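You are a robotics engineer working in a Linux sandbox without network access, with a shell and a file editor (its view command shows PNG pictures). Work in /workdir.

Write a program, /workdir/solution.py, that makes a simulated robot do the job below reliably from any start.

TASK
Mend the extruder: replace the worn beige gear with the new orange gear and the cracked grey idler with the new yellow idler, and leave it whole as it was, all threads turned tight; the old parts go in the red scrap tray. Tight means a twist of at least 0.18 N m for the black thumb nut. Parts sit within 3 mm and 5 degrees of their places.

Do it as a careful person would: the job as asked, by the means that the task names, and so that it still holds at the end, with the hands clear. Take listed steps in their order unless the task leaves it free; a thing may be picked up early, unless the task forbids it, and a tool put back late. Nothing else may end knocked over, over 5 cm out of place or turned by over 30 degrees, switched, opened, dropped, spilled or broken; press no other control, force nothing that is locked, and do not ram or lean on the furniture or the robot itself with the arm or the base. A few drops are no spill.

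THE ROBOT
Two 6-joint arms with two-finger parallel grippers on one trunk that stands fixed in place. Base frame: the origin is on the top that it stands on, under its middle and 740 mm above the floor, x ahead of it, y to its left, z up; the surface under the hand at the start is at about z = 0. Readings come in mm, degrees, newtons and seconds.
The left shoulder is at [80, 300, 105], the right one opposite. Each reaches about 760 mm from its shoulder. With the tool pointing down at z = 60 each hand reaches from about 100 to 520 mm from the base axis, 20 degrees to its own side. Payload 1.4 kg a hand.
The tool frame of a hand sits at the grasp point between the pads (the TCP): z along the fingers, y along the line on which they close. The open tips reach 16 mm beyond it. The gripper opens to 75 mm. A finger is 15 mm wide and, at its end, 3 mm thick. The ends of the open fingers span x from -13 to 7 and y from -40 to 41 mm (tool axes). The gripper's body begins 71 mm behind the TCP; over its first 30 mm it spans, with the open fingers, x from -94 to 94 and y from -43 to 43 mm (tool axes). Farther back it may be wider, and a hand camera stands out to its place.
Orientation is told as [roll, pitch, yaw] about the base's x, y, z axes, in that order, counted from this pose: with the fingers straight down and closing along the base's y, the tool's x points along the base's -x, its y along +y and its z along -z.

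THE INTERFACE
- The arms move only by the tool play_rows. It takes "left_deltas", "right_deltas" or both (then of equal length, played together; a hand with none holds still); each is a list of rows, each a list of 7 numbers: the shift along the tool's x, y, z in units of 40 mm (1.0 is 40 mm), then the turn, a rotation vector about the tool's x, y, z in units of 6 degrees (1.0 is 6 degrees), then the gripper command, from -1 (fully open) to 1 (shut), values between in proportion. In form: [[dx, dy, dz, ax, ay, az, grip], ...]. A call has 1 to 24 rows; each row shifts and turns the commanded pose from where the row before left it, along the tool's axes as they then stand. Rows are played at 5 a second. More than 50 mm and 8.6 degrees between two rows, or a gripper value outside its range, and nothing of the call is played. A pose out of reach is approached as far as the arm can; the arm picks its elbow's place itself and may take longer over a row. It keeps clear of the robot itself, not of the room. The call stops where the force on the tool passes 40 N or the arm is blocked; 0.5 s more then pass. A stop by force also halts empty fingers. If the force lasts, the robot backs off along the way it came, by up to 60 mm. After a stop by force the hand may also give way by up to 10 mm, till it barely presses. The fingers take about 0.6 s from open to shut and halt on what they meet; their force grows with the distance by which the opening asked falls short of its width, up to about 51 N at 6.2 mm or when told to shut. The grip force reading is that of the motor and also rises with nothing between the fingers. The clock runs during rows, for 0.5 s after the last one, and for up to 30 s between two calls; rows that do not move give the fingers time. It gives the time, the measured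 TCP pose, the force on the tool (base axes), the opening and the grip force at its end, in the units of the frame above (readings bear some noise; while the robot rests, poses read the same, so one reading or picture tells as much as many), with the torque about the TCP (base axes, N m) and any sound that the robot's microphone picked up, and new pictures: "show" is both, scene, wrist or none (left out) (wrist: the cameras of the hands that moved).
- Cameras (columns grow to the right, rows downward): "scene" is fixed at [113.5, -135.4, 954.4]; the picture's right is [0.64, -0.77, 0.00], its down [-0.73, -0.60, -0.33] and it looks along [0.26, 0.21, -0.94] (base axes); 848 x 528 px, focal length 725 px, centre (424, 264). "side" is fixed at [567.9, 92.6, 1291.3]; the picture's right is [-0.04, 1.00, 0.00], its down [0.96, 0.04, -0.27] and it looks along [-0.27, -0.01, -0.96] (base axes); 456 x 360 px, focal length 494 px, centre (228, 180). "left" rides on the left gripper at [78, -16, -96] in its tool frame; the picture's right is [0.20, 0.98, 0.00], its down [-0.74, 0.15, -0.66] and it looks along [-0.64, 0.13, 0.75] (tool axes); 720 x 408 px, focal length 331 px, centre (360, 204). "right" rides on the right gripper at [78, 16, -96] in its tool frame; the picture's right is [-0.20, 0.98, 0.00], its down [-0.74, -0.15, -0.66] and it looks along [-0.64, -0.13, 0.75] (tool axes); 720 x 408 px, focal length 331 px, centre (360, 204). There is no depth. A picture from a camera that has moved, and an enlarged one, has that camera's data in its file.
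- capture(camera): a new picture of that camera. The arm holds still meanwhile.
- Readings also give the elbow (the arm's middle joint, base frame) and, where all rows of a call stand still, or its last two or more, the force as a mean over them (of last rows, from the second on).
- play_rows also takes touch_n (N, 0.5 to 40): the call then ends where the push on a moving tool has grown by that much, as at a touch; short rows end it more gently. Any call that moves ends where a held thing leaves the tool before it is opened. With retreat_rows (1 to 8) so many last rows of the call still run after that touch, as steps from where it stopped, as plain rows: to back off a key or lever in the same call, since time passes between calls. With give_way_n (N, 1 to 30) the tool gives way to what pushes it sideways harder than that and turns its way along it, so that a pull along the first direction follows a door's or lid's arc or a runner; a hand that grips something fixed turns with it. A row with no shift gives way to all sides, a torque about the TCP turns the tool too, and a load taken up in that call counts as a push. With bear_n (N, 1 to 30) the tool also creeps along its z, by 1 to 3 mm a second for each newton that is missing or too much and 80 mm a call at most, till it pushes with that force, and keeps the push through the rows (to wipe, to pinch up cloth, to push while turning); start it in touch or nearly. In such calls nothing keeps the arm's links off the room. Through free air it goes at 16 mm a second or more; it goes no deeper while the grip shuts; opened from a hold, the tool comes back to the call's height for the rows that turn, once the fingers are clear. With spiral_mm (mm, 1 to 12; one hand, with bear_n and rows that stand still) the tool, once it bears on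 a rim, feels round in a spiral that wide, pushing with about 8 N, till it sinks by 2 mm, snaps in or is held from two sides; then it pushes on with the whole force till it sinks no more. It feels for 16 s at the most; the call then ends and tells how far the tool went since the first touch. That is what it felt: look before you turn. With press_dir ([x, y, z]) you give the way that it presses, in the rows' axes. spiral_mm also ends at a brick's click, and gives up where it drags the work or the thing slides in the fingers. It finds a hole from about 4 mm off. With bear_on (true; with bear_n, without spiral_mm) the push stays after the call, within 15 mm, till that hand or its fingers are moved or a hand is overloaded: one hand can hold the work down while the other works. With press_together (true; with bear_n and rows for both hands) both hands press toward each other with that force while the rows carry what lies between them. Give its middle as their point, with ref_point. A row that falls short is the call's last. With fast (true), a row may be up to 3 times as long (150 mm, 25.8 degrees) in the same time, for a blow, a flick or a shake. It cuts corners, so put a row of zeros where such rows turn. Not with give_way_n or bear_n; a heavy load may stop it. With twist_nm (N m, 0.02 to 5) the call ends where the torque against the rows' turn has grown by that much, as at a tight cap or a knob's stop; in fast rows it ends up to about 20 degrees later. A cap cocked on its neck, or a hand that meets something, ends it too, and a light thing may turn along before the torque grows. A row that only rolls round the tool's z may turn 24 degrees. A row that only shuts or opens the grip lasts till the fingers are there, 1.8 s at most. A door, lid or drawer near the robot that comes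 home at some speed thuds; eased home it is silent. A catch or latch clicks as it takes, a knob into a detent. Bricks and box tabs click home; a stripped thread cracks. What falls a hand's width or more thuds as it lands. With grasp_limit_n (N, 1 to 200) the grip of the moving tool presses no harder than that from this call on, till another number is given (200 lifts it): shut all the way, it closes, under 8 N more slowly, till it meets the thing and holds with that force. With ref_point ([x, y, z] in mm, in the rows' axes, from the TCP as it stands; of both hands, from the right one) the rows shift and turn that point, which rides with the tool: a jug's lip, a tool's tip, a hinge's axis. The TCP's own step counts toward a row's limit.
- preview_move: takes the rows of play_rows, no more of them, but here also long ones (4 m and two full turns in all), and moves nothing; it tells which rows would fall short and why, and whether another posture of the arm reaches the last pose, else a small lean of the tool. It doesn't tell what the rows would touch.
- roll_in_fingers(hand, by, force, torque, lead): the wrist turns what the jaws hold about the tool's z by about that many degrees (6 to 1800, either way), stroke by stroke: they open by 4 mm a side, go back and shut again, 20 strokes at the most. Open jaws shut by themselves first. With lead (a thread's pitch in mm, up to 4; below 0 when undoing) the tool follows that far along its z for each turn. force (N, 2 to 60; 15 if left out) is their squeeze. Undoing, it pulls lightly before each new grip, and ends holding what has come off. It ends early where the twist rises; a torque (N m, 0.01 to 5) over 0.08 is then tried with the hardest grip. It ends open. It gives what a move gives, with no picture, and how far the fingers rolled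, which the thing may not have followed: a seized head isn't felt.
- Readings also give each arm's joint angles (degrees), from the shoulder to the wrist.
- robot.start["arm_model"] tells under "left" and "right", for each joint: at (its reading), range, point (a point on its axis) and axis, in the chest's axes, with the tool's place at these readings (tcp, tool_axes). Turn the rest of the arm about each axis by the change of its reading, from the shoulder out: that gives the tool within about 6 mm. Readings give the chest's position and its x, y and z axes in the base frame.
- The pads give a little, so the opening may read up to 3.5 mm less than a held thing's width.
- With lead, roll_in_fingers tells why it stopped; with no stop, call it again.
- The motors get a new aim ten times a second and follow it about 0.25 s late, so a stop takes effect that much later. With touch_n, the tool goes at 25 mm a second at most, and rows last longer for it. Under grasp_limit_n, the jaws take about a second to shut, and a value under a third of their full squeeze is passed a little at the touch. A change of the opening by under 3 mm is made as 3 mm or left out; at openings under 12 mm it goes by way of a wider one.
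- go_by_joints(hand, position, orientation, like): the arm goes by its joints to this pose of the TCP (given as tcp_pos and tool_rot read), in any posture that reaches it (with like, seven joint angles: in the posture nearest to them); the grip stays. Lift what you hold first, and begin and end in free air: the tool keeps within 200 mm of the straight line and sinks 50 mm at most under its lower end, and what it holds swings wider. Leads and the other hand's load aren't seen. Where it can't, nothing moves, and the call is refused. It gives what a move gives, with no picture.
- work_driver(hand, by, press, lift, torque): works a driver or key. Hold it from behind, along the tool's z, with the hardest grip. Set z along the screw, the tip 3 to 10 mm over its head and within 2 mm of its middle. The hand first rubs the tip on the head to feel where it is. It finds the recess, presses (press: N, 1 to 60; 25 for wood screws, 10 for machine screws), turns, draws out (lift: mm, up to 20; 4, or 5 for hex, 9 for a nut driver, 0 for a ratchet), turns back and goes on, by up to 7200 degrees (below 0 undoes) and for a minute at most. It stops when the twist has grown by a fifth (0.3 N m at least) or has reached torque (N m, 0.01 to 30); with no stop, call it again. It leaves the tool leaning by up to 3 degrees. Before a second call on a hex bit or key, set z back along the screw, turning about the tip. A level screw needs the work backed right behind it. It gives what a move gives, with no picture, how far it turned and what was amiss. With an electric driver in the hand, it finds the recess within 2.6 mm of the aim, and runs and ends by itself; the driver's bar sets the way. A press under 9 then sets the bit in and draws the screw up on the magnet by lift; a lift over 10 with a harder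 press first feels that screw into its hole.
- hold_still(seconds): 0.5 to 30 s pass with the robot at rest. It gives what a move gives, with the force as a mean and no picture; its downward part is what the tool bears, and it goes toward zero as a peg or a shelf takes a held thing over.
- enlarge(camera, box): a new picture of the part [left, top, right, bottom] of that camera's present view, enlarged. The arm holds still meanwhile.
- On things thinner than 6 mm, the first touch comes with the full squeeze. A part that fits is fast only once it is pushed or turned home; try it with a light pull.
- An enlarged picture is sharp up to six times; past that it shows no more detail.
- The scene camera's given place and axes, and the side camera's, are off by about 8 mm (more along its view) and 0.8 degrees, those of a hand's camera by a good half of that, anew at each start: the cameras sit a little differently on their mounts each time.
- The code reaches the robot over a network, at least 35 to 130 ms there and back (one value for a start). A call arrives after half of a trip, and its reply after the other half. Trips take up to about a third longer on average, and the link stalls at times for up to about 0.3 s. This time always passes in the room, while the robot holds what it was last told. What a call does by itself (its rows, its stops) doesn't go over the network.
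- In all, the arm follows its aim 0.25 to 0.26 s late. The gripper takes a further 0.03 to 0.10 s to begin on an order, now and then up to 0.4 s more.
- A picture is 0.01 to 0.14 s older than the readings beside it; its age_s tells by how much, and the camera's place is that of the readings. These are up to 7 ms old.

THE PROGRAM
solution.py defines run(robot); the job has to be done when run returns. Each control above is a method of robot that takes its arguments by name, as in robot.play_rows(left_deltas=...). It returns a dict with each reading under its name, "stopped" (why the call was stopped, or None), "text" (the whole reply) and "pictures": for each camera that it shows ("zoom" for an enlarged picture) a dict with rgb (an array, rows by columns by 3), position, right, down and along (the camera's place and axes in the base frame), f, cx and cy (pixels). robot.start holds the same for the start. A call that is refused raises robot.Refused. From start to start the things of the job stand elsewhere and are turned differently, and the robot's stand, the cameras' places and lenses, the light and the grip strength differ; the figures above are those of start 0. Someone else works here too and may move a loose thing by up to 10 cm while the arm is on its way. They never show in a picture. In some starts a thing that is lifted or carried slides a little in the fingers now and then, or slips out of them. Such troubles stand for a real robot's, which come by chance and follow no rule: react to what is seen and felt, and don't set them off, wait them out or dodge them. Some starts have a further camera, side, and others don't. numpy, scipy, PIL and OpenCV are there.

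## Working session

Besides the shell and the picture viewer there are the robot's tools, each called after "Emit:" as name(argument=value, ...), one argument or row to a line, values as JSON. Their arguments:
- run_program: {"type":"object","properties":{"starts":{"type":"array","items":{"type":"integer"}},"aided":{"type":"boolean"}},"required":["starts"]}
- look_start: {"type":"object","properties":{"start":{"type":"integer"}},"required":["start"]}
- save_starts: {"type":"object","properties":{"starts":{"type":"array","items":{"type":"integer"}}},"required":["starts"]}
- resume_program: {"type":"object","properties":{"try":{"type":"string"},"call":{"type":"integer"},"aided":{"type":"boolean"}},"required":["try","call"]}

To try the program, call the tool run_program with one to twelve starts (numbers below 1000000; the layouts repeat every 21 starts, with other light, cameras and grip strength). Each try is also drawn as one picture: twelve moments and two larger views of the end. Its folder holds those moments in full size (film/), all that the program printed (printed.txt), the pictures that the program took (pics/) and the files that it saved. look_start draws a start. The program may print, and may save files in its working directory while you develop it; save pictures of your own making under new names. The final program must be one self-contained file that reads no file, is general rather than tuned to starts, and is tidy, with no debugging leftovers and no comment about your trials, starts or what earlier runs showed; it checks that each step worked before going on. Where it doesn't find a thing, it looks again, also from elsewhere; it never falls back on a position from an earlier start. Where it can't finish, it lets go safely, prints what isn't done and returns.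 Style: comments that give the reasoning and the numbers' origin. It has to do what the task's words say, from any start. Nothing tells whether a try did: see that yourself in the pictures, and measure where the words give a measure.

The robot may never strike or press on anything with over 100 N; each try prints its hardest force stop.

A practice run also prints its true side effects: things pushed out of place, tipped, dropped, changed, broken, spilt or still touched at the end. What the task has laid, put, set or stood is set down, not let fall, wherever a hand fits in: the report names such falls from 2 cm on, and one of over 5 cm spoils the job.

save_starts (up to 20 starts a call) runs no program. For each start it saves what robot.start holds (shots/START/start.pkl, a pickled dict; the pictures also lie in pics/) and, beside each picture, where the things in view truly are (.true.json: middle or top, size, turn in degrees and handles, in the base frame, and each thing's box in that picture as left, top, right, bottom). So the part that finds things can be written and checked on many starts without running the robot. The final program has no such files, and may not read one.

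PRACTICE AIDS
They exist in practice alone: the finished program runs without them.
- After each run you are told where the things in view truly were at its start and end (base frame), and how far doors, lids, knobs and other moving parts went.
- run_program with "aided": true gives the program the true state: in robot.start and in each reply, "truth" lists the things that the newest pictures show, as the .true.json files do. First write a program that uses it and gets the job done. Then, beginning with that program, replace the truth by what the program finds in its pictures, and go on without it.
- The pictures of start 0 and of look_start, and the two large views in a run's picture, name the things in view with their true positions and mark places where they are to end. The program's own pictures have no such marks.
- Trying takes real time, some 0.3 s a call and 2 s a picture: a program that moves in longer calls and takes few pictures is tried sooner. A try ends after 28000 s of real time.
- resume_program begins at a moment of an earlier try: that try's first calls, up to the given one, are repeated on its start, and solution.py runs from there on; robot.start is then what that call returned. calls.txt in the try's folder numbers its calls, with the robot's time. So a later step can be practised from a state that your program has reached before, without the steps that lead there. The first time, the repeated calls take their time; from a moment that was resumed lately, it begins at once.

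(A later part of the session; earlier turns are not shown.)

```bash
cd /workdir && cat src/see.py src/arm.py
```

```text
from shapes import *  # DEV


# ------------------------------------------------------------------------------------------------
# Seeing: colours in a picture, and fitting a shape's edges to it
# ------------------------------------------------------------------------------------------------

MAT_COLOUR = np.array([0.74, 1.0, 1.32])   # the blue mat under neutral light; it sets the white balance


def hue_saturation(rgb):
    hsv = cv2.cvtColor(np.ascontiguousarray(rgb, np.float32), cv2.COLOR_RGB2HSV)
    return hsv[..., 0], hsv[..., 1], hsv[..., 2]


def colours_of(rgb, white):
    """A colour class for each pixel of a picture that is scaled so that the mat's green is 1."""
    h, s, v = hue_saturation(rgb)
    r, g, b = rgb.transpose(2, 0, 1)
    rules = [(ORANGE, (h > 11) & (h < 34) & (r > 1.45 * g) & (s > 0.52) & (v > 0.45)),
             (YELLOW, (h > 33) & (h < 75) & (g > 1.9 * b) & (v > 0.45)),
             (RED, ((h <= 11) | (h > 340)) & (s > 0.35) & (v > 0.55)),
             (MAT, (h > 201) & (h < 228) & (s > np.where(v > 0.7, 0.28, 0.36)) & (v > 0.4)),
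             (TEAL, (h > 145) & (h < 200) & (s > 0.13) & (v > 0.3)),
             (BLACK, v < 0.6),
             (WOOD, (h > 25) & (h < 60) & (s > 0.38)),
             (BEIGE, (h > 20) & (h < 65) & (s > 0.17)),
             (WHITE, v > white)]
    return np.select([mask for _, mask in rules], [c for c, _ in rules], GREY).astype(np.uint8)


def shows_as(classes, colour):
    """Plain colours fall in several classes, with the light and with what their gloss mirrors."""
    plain = {BLACK: (BLACK, GREY), GREY: (BLACK, GREY, BEIGE, WOOD, WHITE), BEIGE: (GREY, BEIGE, WOOD, WHITE)}
    return np.isin(classes, plain.get(colour, colour))


class View:
    """A picture of the hand's camera. `mat` is the mat's colour as last seen, in case none shows."""

    def __init__(self, picture, mat):
        self.rgb = np.asarray(picture['rgb']).astype(np.float32)
        self.f, self.centre = float(picture['f']), np.array([picture['cx'], picture['cy']]) - 0.5
        self.size = np.array(self.rgb.shape[1::-1])
        smooth = cv2.GaussianBlur(self.rgb, (0, 0), 0.8)
        h, s, v = hue_saturation(smooth)
        blue = (h > 198) & (h < 235) & (s > 0.33) & (v > 50)
        self.mat = np.median(smooth[blue], axis=0) if blue.mean() > 0.06 else mat
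        self.colours = colours_of(smooth * MAT_COLOUR / self.mat, min(1.5, 235 / self.mat[1]))

    def project(self, p):
        return self.centre + self.f * p[..., :2] / np.maximum(p[..., 2:], 1.0)

    def rays(self, uv):
        uv = np.asarray(uv, float)
        return np.concatenate([(uv - self.centre) / self.f, np.ones(uv.shape[:-1] + (1,))], axis=-1)

    def holds(self, uv, margin=0):
        return ((uv >= margin) & (uv <= self.size - 1 - margin)).all(axis=-1)

    def colour_at(self, uv):
        u, v = np.moveaxis(np.clip(np.round(uv), 0, self.size - 1).astype(int), -1, 0)
        return self.colours[v, u]


def first_hit(scene, rays, grow=0.0):
    """Depth and colour of what each ray meets first in the scene: [(shape, pose in the camera)]."""
    depth, colour = np.full(len(rays), np.inf), np.full(len(rays), -1)
    for shape, T in scene:
        d = shape.depths(T, rays, grow)
        nearer = d.min(1) < depth
        depth[nearer], colour[nearer] = d.min(1)[nearer], shape.colour[d.argmin(1)][nearer]
    return depth, colour


def visible_edges(view, shape, T, others):
    """The shape's edge samples that the view shows, with their pixels, normals and backgrounds."""
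    p, out, rim, owner = shape.outline(inv(T)[:3, 3])
    seen = apply(T, p)
    keep = view.holds(view.project(seen), 4) & (seen[:, 2] > 20)
    p, out, rim, owner, seen = (a[keep] for a in (p, out, rim, owner, seen))
    own = shape.depths(T, seen / seen[:, 2:], -0.3)
    own[np.arange(len(p)), owner] = np.inf
    # Other things count as 1 mm larger, so that their edges are not taken for this one's.
    keep = np.minimum(own.min(1), first_hit(others, seen / seen[:, 2:], 1.0)[0] + 3) > seen[:, 2] - 0.5
    p, out, rim, owner, seen = (a[keep] for a in (p, out, rim, owner, seen))
    uv = view.project(seen)
    normal = unit(view.project(seen + 0.1 * out @ T[:3, :3].T) - uv)
    behind = first_hit([(shape, T)] + list(others), view.rays(uv + 3 * normal))[1]
    return p, uv, normal, rim, owner, behind


def edge_candidates(view, uv, normal, colour, contrasts, reach):
    """The four likeliest edges along each normal: their offsets in pixels and scores up to 1."""
    s = np.arange(-reach - 3, reach + 4)
    across = uv[:, None] + s[:, None] * normal[:, None]
    along = normal[:, None, ::-1] * [-1, 1]
    profile = sum(cv2.remap(view.rgb, (across + k * along).astype(np.float32), None, cv2.INTER_LINEAR,
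                            borderMode=cv2.BORDER_REPLICATE) for k in (-2, -1, 0, 1, 2)) / 5
    slope = np.linalg.norm(profile[:, 3:-1] - profile[:, 1:-3], axis=2)
    before, here, after = slope[:, :-2], slope[:, 1:-1], slope[:, 2:]
    offset = s[3:-3] + np.clip(0.5 * (before - after) / np.minimum(before - 2 * here + after, -1e-6), -0.5, 0.5)
    # Strength by ratios, so that exposure doesn't matter; a change of tint counts more than one of shade.
    log = np.log(profile + 10)
    change = log[:, 5:-1] - log[:, 1:-5]
    shade = change.mean(2)
    strength = np.sqrt(0.5 * shade ** 2 + 3 * ((change - shade[..., None]) ** 2).sum(2))
    score = np.clip((strength - 0.03) / 0.17, 0, 1) * ((here >= before) & (here > after))
    # A coloured solid must show its colour inside the edge, and lose it outside if the background differs.
    shown, colour_2d = view.colour_at(across), colour[:, None]
    own = (shown == colour_2d) * 0.5
    akin = own + ((shown == ORANGE) & (colour_2d == YELLOW)) * 0.5   # the idler's side mirrors the gear
    inside, outside = akin[:, :-6] + akin[:, 1:-5], own[:, 5:-1] + own[:, 6:]
    vivid = np.isin(colour, (TEAL, ORANGE, YELLOW, RED))
    score[vivid] *= 0.1 + 0.9 * inside[vivid]
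    score[vivid & contrasts] *= 1 - 0.9 * outside[vivid & contrasts]
    dark = (colour == BLACK) & contrasts
    score[dark] *= np.where(shade[dark] > 0, 1, 0.2)
    best = np.argsort(-score * np.exp(-0.5 * (offset / reach) ** 2), axis=1)[:, :4]
    return np.take_along_axis(offset, best, 1), np.take_along_axis(score, best, 1)


class Fit:
    """The pose of a shape that best explains the edges in some views from one place of the camera.

    sights: [(view, shape, other things that may hide it)]; guess: its pose in the camera's axes;
    spread: the guess's standard deviations along and about the shape's axes, turning about pivot.
    Gives pose, quality (the share of its outline that the views bear out), the number of outline
    samples in view, and information (the inverse covariance, by the views alone).
    """

    def __init__(self, sights, guess, spread, pivot=None):
        self.guess, self.spread = guess, np.array(spread, float)
        self.pivot = sights[0][1].middle if pivot is None else pivot
        self.pose, self.quality, self.samples, self.information = guess, 0.0, 0, np.zeros((6, 6))
        view, shape, _ = sights[0]
        doubt = self.spread[:2].max() + np.radians(self.spread[3:].max()) * 15
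        reach = int(np.clip(2.5 * doubt * view.f / max(apply(guess, shape.middle)[2], 50), 6, 45))
        if self.improve(sights[:1], reach, 32):
            for reach, tries in ((8, 8), (4, 1), (3, 1)):
                self.improve(sights, reach, tries)

    def measure(self, view, shape, others, reach):
        p, uv, normal, rim, owner, behind = visible_edges(view, shape, self.pose, others)
        if not len(p):
            return np.zeros((0, 6)), np.zeros((0, 4)), np.zeros((0, 4)), np.zeros(0)
        colour = shape.colour[owner]
        contrasts = rim & (behind != colour)
        offset, score = edge_candidates(view, uv, normal, colour, contrasts, reach)
        seen = apply(self.pose, p)
        pull = np.c_[normal, -(normal * seen[:, :2]).sum(1) / seen[:, 2]] * view.f / seen[:, 2:]
        pull = pull @ self.pose[:3, :3]
        weight = shape.weight[owner] * np.where(contrasts, 1, np.where(rim, 0.5, 0.25))
        return np.c_[pull, np.radians(np.cross(p - self.pivot, pull))], offset, score, weight

    def improve(self, sights, reach, tries):
        """Anneals several starting poses toward the edges within reach, and keeps the best."""
        J, offset, score, weight = (np.concatenate(a) for a in zip(*(self.measure(*s, reach) for s in sights)))
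        if len(J) < 12:
            return False
        prior, home = np.diag(self.spread ** -2), nudge_between(self.pose, self.guess, self.pivot)
        scatter = np.linalg.inv(prior + J.T @ J / len(J) * (4 / reach) ** 2)
        x = np.random.default_rng(0).multivariate_normal(np.zeros(6), 2 * scatter, tries)
        x[0] = 0
        squares = (J[:, :, None] * J[:, None]).reshape(-1, 36)
        for sigma in np.geomspace(reach / 3, max(0.8, reach / 16), 8):
            near = score * np.exp(-0.5 * ((offset - (x @ J.T)[..., None]) / sigma) ** 2)
            total = near.sum(2)
            # Neighbouring samples share their errors, so each counts as twice as noisy as it looks.
            w = weight * total / (total + 0.15) / (2 * sigma) ** 2
            information = (w @ squares).reshape(-1, 6, 6)
            pulled = (w * (near * offset).sum(2) / (total + 1e-9)) @ J + prior @ home
            x = np.linalg.solve(information + prior, pulled[..., None])[..., 0]
        merit = 0.3 * np.log1p(total / 0.3) @ weight - 0.5 * (((x - home) / self.spread) ** 2).sum(1)
        best = merit.argmax()
        close = np.abs(offset - (J @ x[best])[:, None]) < 1.5
        self.quality = (score * close).max(1) @ weight / weight.sum()
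        self.pose, self.samples = nudged(self.pose, x[best], self.pivot), len(J)
        self.information = information[best]
        return True


def colour_match(view, shape, T, colour, others):
    """Share of the shape's visible area of this colour that has it in the view, and that area in px."""
    uv = view.project(apply(T, shape.points))
    low, high = np.maximum(uv.min(0), 0), np.minimum(uv.max(0), view.size - 1)
    if (high - low).min() < 4:
        return 0.0, 0.0
    grid = np.stack(np.meshgrid(*np.linspace(low, high, 28).T), -1).reshape(-1, 2)
    depth, expected = first_hit([(shape, T)], view.rays(grid), -0.5)
    grid = grid[(expected == colour) & (depth < first_hit(others, view.rays(grid), 0.5)[0])]
    if len(grid) < 8:
        return 0.0, 0.0
    return shows_as(view.colour_at(grid), colour).mean(), len(grid) * np.prod(high - low) / 27 ** 2


class Patches:
    """Where a view shows a colour that the known things in it don't account for."""

    def __init__(self, view, colour, known):
        self.view, self.colour = view, colour
        coarse = np.dstack(np.meshgrid(*[np.arange(2, size, 4) for size in view.size]))
        depth, theirs = first_hit(known, view.rays(coarse.reshape(-1, 2)), 2.5)
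        self.depth, self.unclear = (
            cv2.resize(np.float32(a).reshape(coarse.shape[:2]), tuple(view.size), interpolation=cv2.INTER_NEAREST)
            for a in (depth, shows_as(theirs, colour) | (theirs == METAL) | (depth < 140) & (theirs == BLACK)))
        self.mask = (shows_as(view.colours, colour) & (self.unclear == 0)).astype(np.uint8)

    def blobs(self):
        mask = cv2.morphologyEx(self.mask, cv2.MORPH_OPEN, np.ones((3, 3)))
        count, labels = cv2.connectedComponents(cv2.dilate(mask, np.ones((7, 7))))
        blobs = [np.argwhere((labels == k) & (mask > 0))[:, ::-1] for k in range(1, count)]
        return [blob for blob in blobs if len(blob) > 60]

    def overlap(self, shape, T, corners):
        """How well a pose (in the camera) covers what lies within the corners, and the pixels from its middle to that."""
        view = self.view
        uv = np.r_[np.clip(view.project(apply(T, shape.points[::3])), 0, view.size - 1), corners]
        grid = np.stack(np.meshgrid(*np.linspace(uv.min(0), uv.max(0), 24).T), -1).reshape(-1, 2)
        (u, v), (depth, colour) = grid.T.astype(int), first_hit([(shape, T)], view.rays(grid))
        tells = (self.unclear[v, u] == 0) & ((depth < self.depth[v, u] + 8) | np.isinf(depth)) & (colour != METAL)
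        expected, found = tells & (colour == self.colour), tells & (self.mask[v, u] > 0)
        if not expected.any() or not found.any():
            return 0.0, np.zeros(2)
        return (expected & found).sum() / (expected | found).sum(), grid[found].mean(0) - grid[expected].mean(0)
from parts import *  # DEV


# ------------------------------------------------------------------------------------------------
# The left arm. All moves are planned in joint angles, where its friction and its errors live.
# ------------------------------------------------------------------------------------------------

class Trouble(Exception):
    """A step didn't come out as it should; it may be tried again."""


class Slipped(Trouble):
    """The part has left the fingers."""


JOINTS = [0, 1, 3, 4, 5, 6]   # the third of the seven angles that are read is always zero
OPEN = 75.0
ROW_UNITS = np.array([40.0, 40, 40, 6, 6, 6])


def tool_reading(reply):
    R = Rotation.from_euler('xyz', reply['left_tool_rot'], degrees=True).as_matrix()
    return pose(reply['left_tcp_pos'], R @ DOWN)


def drawn_in(q):
    """The same bearing and turn of the wrist, with the hand high up and near the arm's foot."""
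    return np.array([q[0], 5, 85, 85, 90, q[5]])


class Chain:
    """Kinematics by the joint axes that the robot tells."""

    def __init__(self, start):
        model, chest = start['arm_model']['left'], np.array(start['chest position'])
        self.at = np.array(model['at'])[JOINTS]
        self.low, self.high = np.array(model['range'])[JOINTS].T
        self.points, self.axes = np.array(model['point'])[JOINTS] + chest, unit(np.array(model['axis'])[JOINTS])
        self.tool = pose(model['tcp'] + chest, Rotation.from_matrix(np.array(model['tool_axes']).T).as_matrix())
        self.base = self.points[0] * [1, 1, 0]

    def frames(self, q):
        T, points, axes = np.eye(4), [], []
        for p, a, angle in zip(self.points, self.axes, q - self.at):
            points.append(apply(T, p))
            axes.append(T[:3, :3] @ a)
            R = rotvec(a * angle)
            T = T @ pose(p - R @ p, R)
        return T @ self.tool, np.array(points), np.array(axes)

    def fk(self, q):
        return self.frames(q)[0]

    def bearing(self, points):
        return np.degrees(np.arctan2(*(points - self.base).T[1::-1]))

    def wrist(self, T, points):
        """About the last joint's angle, for a tool that is turned like T and stands at these points."""
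        return wrapped(yaw_of(T @ pose(R=DOWN)) - self.bearing(points))

    def ik(self, T, q=None):
        if q is None:   # begin with the elbow up and the arm pointing at the place
            q = [-self.bearing(T[:3, 3]), 15, 80, 75, 90, self.wrist(T, T[:3, 3])]
        q = np.array(q, float)
        for _ in range(30):
            now, points, axes = self.frames(q)
            miss = np.r_[T[:3, 3] - now[:3, 3], turn_of(T @ inv(now))]
            if np.abs(miss).max() < 0.003:
                q[5] = wrapped(q[5])
                return q
            J = np.vstack([np.radians(np.cross(axes, now[:3, 3] - points)).T, axes.T])
            step = np.linalg.solve(J.T @ J + 1e-4 * np.eye(6), J.T @ miss)
            q += step * min(1.0, 20 / np.abs(step).max())
        return None

    def leaning_ik(self, T, q=None):
        """High up or far out the tool can't point straight down; it then leans outward as much as it must."""
        axis = np.cross(unit((T[:3, 3] - self.base) * [1, 1, 0]), Z)
        for lean in range(0, 60, 2):
            found = self.ik(pose(T[:3, 3], rotvec(axis * lean) @ T[:3, :3]), q)
            if found is not None and found[3] < self.high[3] - 1 and found[2] > 20:
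                return found
        raise Trouble('a place is out of reach')

    def margin(self, q):
        return -99.0 if q is None else min((q - self.low).min(), (self.high - q).min())


class Arm:
    # Each joint trails its aim by up to a degree. An approach that always turns the joints the same
    # way (that of a descent) and ends slowly leaves the same lag each time, so it can be allowed for.
    BACK = np.array([1.5, 1.5, 2.5, -2.5, 1.5, 1.5])
    FRICTION = np.array([0.5, 0.5, 0.9, 0.6, 0.55, 0.55])
    RAMP = [1, 1, 0.8, 0.6, 0.4, 0.3, 0.2, 0.1, 0]
    TRAVEL_HEIGHT = 155.0   # a held part then passes 25 mm over the extruder's stud

    def __init__(self, robot):
        self.robot, self.chain = robot, Chain(robot.start)
        self.error = np.zeros(8)   # what the six joints truly differ from their readings, and two sags
        self.lag = np.sign(self.BACK) * self.FRICTION
        self.grip, self.holding = -1.0, False
        self.note(robot.start)
        self.take_aim(self.q)

    def take_aim(self, q):
        """aim: the joint angles last asked for. command: the pose that the robot has summed up from the rows."""
        self.aim, self.command = q.copy(), self.chain.fk(q)

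    def note(self, reply):
        self.reply, self.opening = reply, reply['left_gripper_width']
        angles = np.array(reply['left_joint angles'])[JOINTS]
        finer = self.chain.ik(tool_reading(reply), angles)
        self.q = angles if finer is None else finer

    def deviation(self, q, error):
        """Shoulder and elbow sag in proportion to how far out from them the wrist is."""
        points = self.chain.frames(q)[1]
        levers = np.linalg.norm((points[3] - points[1:3])[:, :2], axis=1) / 250 - 0.8
        return error[:6] + np.r_[0, error[6:8] * levers, 0, 0, 0]

    def tool_at(self, q, error=None):
        return self.chain.fk(q + self.deviation(q, self.error if error is None else error))

    @property
    def tool(self):
        return self.tool_at(self.q)

    def joints_for(self, T, near=None):
        q = self.chain.ik(T, near)
        return None if q is None else q - self.deviation(q, self.error)

    def reach(self, T):
        q = self.chain.leaning_ik(T)
        return q - self.deviation(q, self.error)

    def nearness_to_body(self, T):
        """Asks the robot about the way down to a pose and round it: a cost, or inf where it would meet its body."""
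        trials = [(np.inf, shift) for shift in ((150 - T[2, 3]) * Z, -25 * T[:3, 2], -3 * Z)]
        trials += [(cost, gap * way - 3 * Z) for cost, gap in ((6, 8), (2, 22)) for way in (-X, Y, -Y)]
        try:
            ends = [self.reach(pose(shift) @ T) for _, shift in trials]
        except Trouble:
            return np.inf
        aims = [*np.linspace(drawn_in(self.aim), drawn_in(ends[0]), 10), *ends]
        poses = [self.command] + [self.chain.fk(np.clip(q, self.chain.low + 2, self.chain.high - 2)) for q in aims]
        rows = [[*nudge_between(A, B) / ROW_UNITS, -1] for A, B in zip(poses, poses[1:])]
        text = self.robot.preview_move(left_deltas=rows)['text']
        if 'fall short' in text: say('  preview', T[:3, 3], ends[1], text[:200])  # DEV
        met = re.search(r'row (\d+): the arm would meet', text)
        return trials[max(int(met[1]) - 11, 0)][0] if met else 0

    def play(self, aims, rest=1):
        """Runs through the aims, in rows of up to 38 mm and 7.7 degrees (5 of any but the last joint), and rests."""
        rows = []
        for aim in aims:
            aim = np.clip(aim, self.chain.low + 1, self.chain.high - 1)
            path = [self.chain.fk(q) for q in np.linspace(self.aim, aim, 7)]
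            sixths = np.array([nudge_between(A, B) for A, B in zip(path, path[1:])]).reshape(6, 2, 3)
            count = max(6 * (np.linalg.norm(sixths, axis=2) / [38, 7.7]).max(), np.abs(aim - self.aim)[:5].max() / 5)
            for q in np.linspace(self.aim, aim, int(count) + 2)[1:]:
                # The robot drops a row's finest digits; what is rounded off here goes into the next row.
                step = np.round(nudge_between(self.command, self.chain.fk(q)) / ROW_UNITS * 500) / 500
                rows.append([*step, self.grip])
                self.aim, self.command = q, nudged(self.command, step * ROW_UNITS)
        self.send(rows + [[0] * 6 + [self.grip]] * rest)

    def roll(self, angle, pace=15.0, **options):
        """Turns about the tool's own axis, anticlockwise as seen from above, by `pace` degrees a row."""
        count = int(np.ceil(abs(angle) / pace))
        turn = round(-angle / count / 6, 3)
        for _ in range(count):
            self.command = self.command @ spin(6 * turn)
            self.aim = self.chain.ik(self.command, self.aim)
        return self.send([[0, 0, 0, 0, 0, turn, self.grip]] * count + [[0] * 6 + [self.grip]], **options)

    def send(self, rows, **options):
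        for first in range(0, len(rows), 24):
            try:
                reply = self.robot.play_rows(left_deltas=rows[first:first + 24], **options)
            except self.robot.Refused as refusal:
                self.take_aim(self.q)
                self.renew_aim()
                raise Trouble(f'a move was refused ({refusal})')
            self.note(reply)
            say('  play', len(rows), self.q - self.aim, reply['left_force'], reply['left_ft_torque'][2], self.opening, reply['stopped'], extra(reply))  # DEV
            why = reply['stopped'] or ('out of reach' if 'out of reach' in reply['text'] else '')
            if why:
                self.take_aim(self.q)   # the robot has set its aim to about where it is
            if self.holding and (self.opening < 6 or 'left the tool' in why):
                self.holding = False
                raise Slipped('it slipped out of the fingers')
            if why and not (options and 'torque' in why):
                raise Trouble(f'the arm was stopped ({why})')
            if why:
                return True
        return False

    def set_opening(self, opening):
        self.grip = float(np.clip(1 - 2 * opening / OPEN, -1, 1))
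        self.play([], rest=2)

    def shift(self, shift, step=4.0):
        """Straight on from the present aim."""
        shares = np.linspace(0, 1, int(np.linalg.norm(shift) / step) + 2)[1:]
        self.play([self.chain.leaning_ik(pose(share * shift) @ self.command, self.aim) for share in shares])

    def renew_aim(self):
        """The robot's sum of the rows drifts from this one's; a move to the aim as such sets both equal."""
        q = np.clip(self.aim, self.chain.low + 2, self.chain.high - 2)
        T = self.chain.fk(q)
        angles = Rotation.from_matrix(T[:3, :3] @ DOWN).as_euler('xyz', degrees=True)
        try:
            self.note(self.robot.go_by_joints(hand='left', position=T[:3, 3].tolist(), orientation=angles.tolist(),
                                              like=np.insert(q, 2, 0).tolist()))
        except self.robot.Refused as e:  # DEV
            say('  resync refused', e)  # DEV
            return  # DEV
        except self.robot.Refused:
            return   # too near something for such a move; the next one makes up for it
        say('  resync', self.q - q, self.reply['stopped'], extra(self.reply))  # DEV
        self.take_aim(q)

    def rise(self):
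        """Straight up to the travelling height."""
        height = self.TRAVEL_HEIGHT - self.tool[2, 3]
        if height > 10:
            self.shift(height * Z, 15)
            self.renew_aim()

    def swing(self, q):
        """To joint angles high over the table. A long swing is made with the arm drawn in."""
        self.rise()
        aims = [q]
        if abs(q[0] - self.aim[0]) > 12:
            aims = [drawn_in(a) if a[1] > 15 else a for a in (self.aim, q)] + aims
        self.play(aims)

    def travel(self, T):
        """To the pose, from straight above."""
        height = max(self.TRAVEL_HEIGHT - T[2, 3], 0)
        self.swing(self.reach(raised(T, height)))
        steps = np.linspace(height, 0, int(height / 15) + 2)[1:]
        self.play([self.reach(raised(T, h)) + self.lag for h in steps if h > 18])

    def settle_within(self, T, slack, tries=5):
        """Joints stick and slip by chance, so the approach is made again till it comes out close enough."""
        for _ in range(tries):
            self.settle(T)
            if self.is_at(T, slack):
                break

    def is_at(self, T, slack):
        miss = nudge_between(T, self.tool)
        say('  miss', miss)  # DEV
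        return np.linalg.norm(miss[:2]) < slack and abs(miss[2]) < 4 and np.abs(miss[3:]).max() < 1.5 * slack

    def settle(self, T, onward=None):
        """The slow approach to a pose from 20 mm higher up. With onward, it runs on by that shift."""
        q = self.reach(T)
        aims = [q + self.lag - share * self.BACK for share in self.RAMP]
        if onward is not None:
            shares = np.linspace(0, 1, int(np.linalg.norm(onward) / 2.5) + 2)[1:]
            aims += [self.reach(pose(share * onward) @ T) + self.lag for share in shares]
        self.play(aims)
        # Friction leaves the tool up to 10 mm off its aim, and laying a part down adds a few.
        if np.linalg.norm((self.chain.fk(self.q) - self.command)[:3, 3]) > 22:
            self.play([self.q])
            raise Trouble('the hand is held up by something')
        if onward is None and np.abs(q - self.q).max() < 2:
            self.lag += 0.6 * (q - self.q)
```

```bash
cd /workdir && cat src/bench.py
```

```text
from arm import *  # DEV


# ------------------------------------------------------------------------------------------------
# What is where on the bench, as the hand's camera finds it
# ------------------------------------------------------------------------------------------------

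def grasp(y, tips, yaw, x=0.0):
    """The tool in a part's axes, pointing down, with the fingertips (16 mm past the TCP) at that height."""
    return pose((x, y, tips + 16)) @ spin(yaw) @ pose(R=DOWN)


class Part:
    """seat: its place in the extruder. entry: how far over the seat it meets the stud or the pins.
    grasps: (tool pose, width held, cost). A round part may lie and be held at any yaw."""

    def __init__(self, name, solids, colour, seat=(0, 0, 0), entry=0, grasps=(), is_round=False):
        self.name, self.solids, self.colour, self.shape = name, solids, colour, Shape((solids, (0, 0, 0)))
        self.seat, self.entry, self.grasps, self.is_round = pose(seat), entry, grasps, is_round
        self.radius = np.linalg.norm((self.shape.points - self.shape.middle)[:, :2], axis=1).max()
        self.turned_over = nudged(np.eye(4), np.r_[0 * X, 180 * Y], solids[0].edges[:, 0, 2].mean() * Z)
        # The tilts at which it can lie, each with the range from which it topples there.
        self.rests = {0: (0, 35), 90: (75, 105), 180: (150, 180)}
        self.stands = 0        # how high over its seat it stands when it has been put on
        self.toothed = None    # a finer shape, for enlarged pictures
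        self.pose = None       # where it was last seen lying loose
        self.tumbled = False   # it may not be upright
        self.not_at = []       # where it was looked for in vain
        self.astray = False    # it is on the extruder, but has to come off again


def gear(name, colour):
    grasps = [(grasp(0, 12.5, -90), 20, 0), (grasp(0, 2.3, -90), 53, 8)]   # by the hub, by the rim
    part = Part(name, gear_solids(colour), colour, (0, 0, 55), 46, grasps, True)
    part.toothed = Shape((toothed_solids(colour), (0, 0, 0)))
    part.rests = {0: (0, 68), 142: (110, 150), 180: (170, 180)}   # at 142 it lies on its hub and its rim
    return part


def idler(name, colour):
    # By its ends the fingers stay clear of the gear's hub, and a push goes evenly onto both pins.
    grasps = [(grasp(0, 3, -90), 66, 0), (grasp(0, 3, 90), 66, 1)]
    grasps += [(grasp(0, 3, yaw, x), 16, 4) for yaw, x in ((0, 17), (180, -17))]
    return Part(name, idler_solids(colour), colour, (0, 30, 67), 25, grasps)


def cover():
    # By the stem near the holes, by an arm of the bar, or by the stem's end for turning it over.
    grasps = [(grasp(9, 1.5, -90), 28, 0), (grasp(-12, 1.5, 90), 28, 2)]
    grasps += [(grasp(30, 1.5, yaw, x), 20, 12) for yaw, x in ((0, 24), (180, -24))]
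    grasps += [(grasp(-46, 1.5, yaw), 28, 12) for yaw in (-90, 90)]
    part = Part('cover', COVER, TEAL, (0, 0, 80), 21, grasps)
    part.rests = {0: (0, 75), 180: (150, 180)}   # it is too thin to stand on edge
    return part


def thumb_nut():
    part = Part('thumb nut', NUT, BLACK, (0, 0, 88), 13, [(grasp(0, 3, -90), 25.4, 0)], True)
    part.stands, part.rests = THREAD, {0: (0, 60), 90: (80, 105), 180: (150, 180)}
    return part


class Look:
    """Views from one place, with the camera's pose and the hand as it stands in them."""

    def __init__(self, view, q, opening):
        self.views, self.q, self.hand = [view], q.copy(), hand_shape(opening)


class Bench:
    CELL, CORNER, CELLS = 5.0, np.array([-100.0, -350.0]), (180, 240)   # the map of the table
    PIVOT = np.array([0.0, 0.0, 75.0])   # the extruder's pose matters most round its shaft

    def __init__(self, robot, arm):
        self.robot, self.arm = robot, arm
        picture = robot.start['pictures']['left']
        axes = Rotation.from_matrix(np.array([picture[k] for k in ('right', 'down', 'along')]).T)
        self.mount = inv(tool_reading(robot.start)) @ pose(picture['position'], axes.as_matrix())
        self.mat = 110 * MAT_COLOUR
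        self.nut, self.cover = thumb_nut(), cover()
        self.old_gear, self.new_gear = gear('old gear', BEIGE), gear('new gear', ORANGE)
        self.old_idler, self.new_idler = idler('old idler', GREY), idler('new idler', YELLOW)
        self.tray = Part('scrap tray', TRAY, RED)
        self.parts = [self.nut, self.cover, self.old_gear, self.new_gear, self.old_idler, self.new_idler]
        self.old = [self.old_idler, self.old_gear]
        self.whole = [self.new_gear, self.new_idler, self.cover, self.nut]
        self.stack = [self.old_gear, self.old_idler, self.cover, self.nut]   # what sits on the extruder
        self.held, self.in_hand = None, None
        self.fallen = []   # a part that has slipped out of the fingers, once for each try at it that is left
        self.extruder, self.doubt = None, None
        self.cells = np.dstack([*np.indices(self.CELLS) * self.CELL + self.CORNER[:, None, None], np.zeros(self.CELLS)])
        self.votes, self.paper = np.zeros(self.CELLS), np.zeros(self.CELLS, bool)   # for bare mat; under a leaflet
        self.room = self.leaflets = self.off_mat = None

    # --- taking pictures

    def look(self, close_on=None):
        """A picture, and an enlarged one round the given points of the room."""
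        view = View(self.robot.capture(camera='left')['pictures']['left'], self.mat)
        self.mat = view.mat
        look = Look(view, self.arm.q, self.arm.opening)
        if close_on is not None:
            uv = view.project(apply(inv(self.camera(look)), close_on))
            size = view.size * np.clip((1.25 * np.ptp(uv, axis=0) / view.size).max(), 0.33, 0.6)
            corner = np.clip((uv.min(0) + uv.max(0) - size) / 2, 0, view.size - size)
            box = [int(v) for v in (*corner, *(corner + size))]
            look.views.append(View(self.robot.enlarge(camera='left', box=box)['pictures']['zoom'], self.mat))
        keep(self, look)  # DEV
        return look

    def camera(self, look):
        return self.arm.tool_at(look.q) @ self.mount

    def assembly(self, but=None):
        return Shape((FRAME, (0, 0, 0)), *[(part.solids, part.seat[:3, 3]) for part in self.stack if part is not but])

    def others(self, look, but):
        """What may stand before or behind the thing `but`, in the camera's axes."""
        scene = [(look.hand, inv(self.mount))]
        if self.held and self.held is not but:
            scene.append((self.held.shape, inv(self.mount) @ self.in_hand))
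        if but is not None and self.extruder is not None:
            scene.append((self.assembly(but), inv(self.camera(look)) @ self.extruder))
        return scene

    def fit(self, look, part, guess, spread):
        """Fits a part, or with None the extruder. Poses are in the room's axes."""
        shape, camera = part.shape if part else self.assembly(), self.camera(look)
        others = self.others(look, part)
        sights = [(view, shape, others) for view in look.views]
        if part and part.toothed and len(sights) > 1:
            sights[1] = (look.views[1], part.toothed, others)
            fits = [Fit(sights, inv(camera) @ guess @ spin(phase * TOOTH / 4), [*spread[:5], TOOTH / 6])
                    for phase in (0, -1, 1, 2)]
            fit = max(fits, key=lambda f: f.quality)
        else:
            fit = Fit(sights, inv(camera) @ guess, spread, None if part else self.PIVOT)
        fit.match, fit.area = colour_match(look.views[0], shape, fit.pose, part.colour if part else TEAL, others)
        shown(look, part, shape, fit, others)  # DEV
        fit.pose = camera @ fit.pose
        return fit

    def fit_loose(self, look, part, guess, spread):
        """What has fallen may be upside down, which only its holes or its neck show."""
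        guesses = [guess, guess @ part.turned_over] if part.tumbled else [guess]
        return max((self.fit(look, part, T, spread) for T in guesses), key=lambda fit: fit.quality)

    # --- calibration

    def calibrate_camera(self):
        """The camera sits up to 9 mm off its told place; the open fingers show where it is."""
        look = self.look()
        fit = Fit([(look.views[0], look.hand, [])], inv(self.mount), [5, 4, 5, 0.25, 0.25, 0.25], self.mount[:3, 3])
        say('mount', nudge_between(inv(self.mount), fit.pose, self.mount[:3, 3]), fit.quality)  # DEV
        if fit.quality > 0.6:
            self.mount = inv(fit.pose)
        return fit.quality > 0.6

    def learn(self, look, fit):
        """The extruder is screwed down level, so each sight of it tells of the joints' errors (Kalman filter)."""
        seen = inv(self.camera(look)) @ fit.pose
        if self.extruder is None:
            self.extruder = levelled(fit.pose)
            self.extruder[2, 3] = 0
            self.doubt = np.diag(np.array([1, 2, 2, 2, 2, 2, 0.7, 0.7, 40, 40, 2, 0.2, 0.2, 15]) ** 2)

        def expected(x):
            camera = self.arm.tool_at(look.q, self.arm.error + x[:8]) @ self.mount
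            return nudge_between(seen, inv(camera) @ nudged(self.extruder, x[8:]), self.PIVOT)

        x = np.zeros(14)
        for _ in range(2):
            miss = expected(x)
            J = np.array([expected(x + 0.01 * e) - miss for e in np.eye(14)]).T * 100
            # Besides the picture's noise there is about 0.25 degrees of play in each joint.
            noise = np.linalg.inv(fit.information + 1e-3 * np.eye(6)) + 0.25 ** 2 * J[:, :6] @ J[:, :6].T
            noise += np.diag([0.7, 0.7, 0.7, 0.3, 0.3, 0.3]) ** 2
            gain = self.doubt @ J.T @ np.linalg.inv(J @ self.doubt @ J.T + noise)
            x = gain @ (J @ x - miss)
        say('  learn', expected(np.zeros(14)), '->', self.arm.error + x[:8], self.extruder[:3, 3])  # DEV
        self.arm.error += x[:8]
        self.extruder = nudged(self.extruder, x[8:])
        self.doubt = (np.eye(14) - gain @ J) @ self.doubt
        return self.camera(look) @ seen

    def see_extruder(self, look, spread=(3, 3, 3, 0.8, 0.8, 0.8)):
        """The extruder's pose as it shows from here, which is what counts for a move from here."""
        for widen in (1, 3):
            fit = self.fit(look, None, self.extruder, widen * np.array(spread))
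            if fit.quality > 0.4 and fit.samples > 80:
                return self.learn(look, fit)
        return None

    def see_seated(self, look, part, extruder):
        """A part's pose on the stud or the pins, which leave it free to stay high; None if it isn't there."""
        fits = [self.fit(look, part, extruder @ raised(part.seat, height), [0.5, 0.5, 2, 1, 1, 0.01 if part.is_round else 1])
                for height in (0, 4, 8)]
        fit = max(fits, key=lambda f: f.quality)
        return fit.pose if fit.quality > 0.45 and (fit.match > 0.5 or part.colour in (GREY, BEIGE)) else None

    def is_bare(self, look, points):
        """Is all that shows of the table under these points, and 4 mm round them, bare mat?"""
        view, p = look.views[0], np.concatenate([points * [1, 1, 0] + 4 * way for way in (X, Y, -X, -Y)])
        p = apply(inv(self.camera(look)), p)
        p = p[view.holds(view.project(p))]
        p = p[np.isinf(first_hit(self.others(look, None), p / p[:, 2:], 4.0)[0])]
        return (view.colour_at(view.project(p)) != MAT).sum() <= 0.02 * len(p)

    # --- finding things

    def guesses(self, look, part, patches, blob):
        """Poses in which a part (None: the extruder) would make that blob, the likeliest first."""
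        view, camera, shape = look.views[0], self.camera(look), part.shape if part else self.assembly()
        corners, tumbled = np.array([blob.min(0), blob.max(0)]), part and part.tumbled

        def at_height(uv, height):
            ray = camera[:3, :3] @ view.rays(uv)
            return camera[:3, 3] + ray * (height - camera[2, 3]) / min(ray[2], -0.05)

        # What has fallen may lie any way up, and on the extruder's deck or on its parts as well.
        tilts = [0 * X]
        if tumbled and part.is_round:
            tilts = [tilt * X for tilt in sorted({30, 60, 90, *part.rests})]
        elif tumbled:
            tilts += [tilt * axis for tilt in (30, 60, 90) for axis in (X, -X, Y, -Y)]
        floors = [4] + [floor for floor in (55, 80) if tumbled
                        and np.linalg.norm((at_height(blob.mean(0), floor) - self.extruder[:3, 3])[:2]) < 90]
        ranked = []
        for floor, tilt, yaw in product(floors, tilts, range(0, 360, 15)):
            if yaw and part and part.is_round and not tilt.any():
                continue
            T = spin(yaw) @ pose(R=rotvec(tilt)) @ pose(-shape.middle)
            height = floor - apply(T, shape.points)[:, 2].min()
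            shift = patches.overlap(shape, inv(camera) @ pose(at_height(blob.mean(0), height)) @ T, corners)[1]
            T = pose(at_height(blob.mean(0) + shift, height)) @ T
            ranked.append((patches.overlap(shape, inv(camera) @ T, corners)[0], T))
        return [(T, corners) for share, T in sorted(ranked, key=lambda r: -r[0])[:16 if tumbled else 4] if share > 0.3]

    def likelihood(self, look, part, T, near):
        """A weight for a match. What has fallen could pass for many a corner of something else, so it counts most
        where it shows whole, lies as it can on a flat top, and covers what was bare mat."""
        weight = 1.0 if near else 0.8 ** sum(np.linalg.norm((T[:3, 3] - spot)[:2]) < 25 for spot in part.not_at)
        if part.tumbled:
            view, points = look.views[0], apply(T, part.shape.points)
            weight *= view.holds(view.project(apply(inv(self.camera(look)), points))).mean() ** 2
            leans = min(abs(tilt_of(T) - rest) for rest in part.rests) > 20 or np.ptp(points[:, 2]) > 58
            weight *= (0.75 if leans else 1) * (0.85 + 0.15 * (self.from_map(self.room, points) > 0).mean())
        return weight

    def detect(self, look, part, near=False):
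        """The best match for a part (None: the extruder) in the picture, or only near where it was: (score, fit)."""
        view, camera = look.views[0], self.camera(look)
        shape, colour = (part.shape, part.colour) if part else (self.assembly(), TEAL)
        loose = [(other.shape, inv(camera) @ other.pose) for other in self.parts if other is not part and other.pose is not None]
        patches, size = Patches(view, colour, self.others(look, part) + loose), np.prod(np.ptp(shape.points, axis=0)[:2])
        guesses = [(part.pose, np.zeros((0, 2)))] if near else []
        for blob in patches.blobs():
            ray = camera[:3, :3] @ view.rays(blob.mean(0))
            depth = (shape.middle[2] - camera[2, 3]) / min(ray[2], -0.05)
            middle = camera[:3, 3] + depth * ray
            if (0.15 < len(blob) * (depth / view.f) ** 2 / size < 3 and np.linalg.norm(middle - self.arm.chain.base) < 620
                    and (not near or np.linalg.norm((middle - part.pose[:3, 3])[:2]) < 200)
                    and (not part or self.from_map(self.off_mat, middle) < 120)):   # floor and walls may have any colour
                guesses += self.guesses(look, part, patches, blob)
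        found = []
        for T, corners in guesses:
            fit = self.fit(look, part, T, [7, 7, 10, 12, 12, 8] if part else [7, 7, 10, 3, 3, 8])
            seen = inv(camera) @ fit.pose
            in_view = min(1, fit.area * (apply(seen, shape.middle)[2] / view.f) ** 2 / (0.3 * size))
            score = fit.quality * patches.overlap(shape, seen, corners)[0] * in_view
            found.append((score * self.likelihood(look, part, fit.pose, near) if part else score, fit))
        return max(found, key=lambda f: f[0], default=(0, None))

    # --- the map

    def draw_map(self, looks):
        """From a survey: how far each spot is from anything but bare mat, from the leaflets, and outside the mat."""
        votes = np.zeros(self.CELLS)
        for look in looks:
            view, p = look.views[0], apply(inv(self.camera(look)), self.cells)
            shows = view.holds(view.project(p)) & (p[..., 2] > 50)
            shows[shows] = np.isinf(first_hit(self.others(look, None), p[shows] / p[shows][:, 2:], 3.0)[0])
            colour = np.where(shows, view.colour_at(view.project(p)), -1)
            votes += np.where(colour == MAT, 1.5, np.where(shows, -1, 0))
            # Paper is a pale patch that, with its drawings filled in, is larger than any pale thing that lies flat.
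            pale, bare = np.isin(colour, (WHITE, BEIGE)).astype(np.uint8), np.isin(colour, (MAT, WOOD, RED))
            pale = cv2.morphologyEx(pale, cv2.MORPH_CLOSE, np.ones((25, 25))) * ~bare
            pale = cv2.morphologyEx(cv2.morphologyEx(pale, cv2.MORPH_CLOSE, np.ones((3, 3))), cv2.MORPH_OPEN, np.ones((7, 7)))
            count, labels, stats, _ = cv2.connectedComponentsWithStats(pale)
            self.paper |= np.isin(labels, [k for k in range(1, count) if stats[k, 4] * self.CELL ** 2 > 35000])

        def distance(mask):
            return cv2.distanceTransform(mask.astype(np.uint8), cv2.DIST_L2, 5) * self.CELL

        self.votes = np.where(votes == 0, self.votes, votes)
        bare = cv2.medianBlur((self.votes > 0).astype(np.uint8), 3)
        self.room = distance(bare)
        self.off_mat = distance(cv2.fillConvexPoly(0 * bare, cv2.convexHull(cv2.findNonZero(bare)), 1) == 0)
        self.leaflets = distance(~self.paper) - distance(self.paper)

    def from_map(self, table, points):
        cells = np.clip(np.round((points[..., :2] - self.CORNER) / self.CELL).astype(int), 0, np.array(self.CELLS) - 1)
        return table[cells[..., 0], cells[..., 1]]
```

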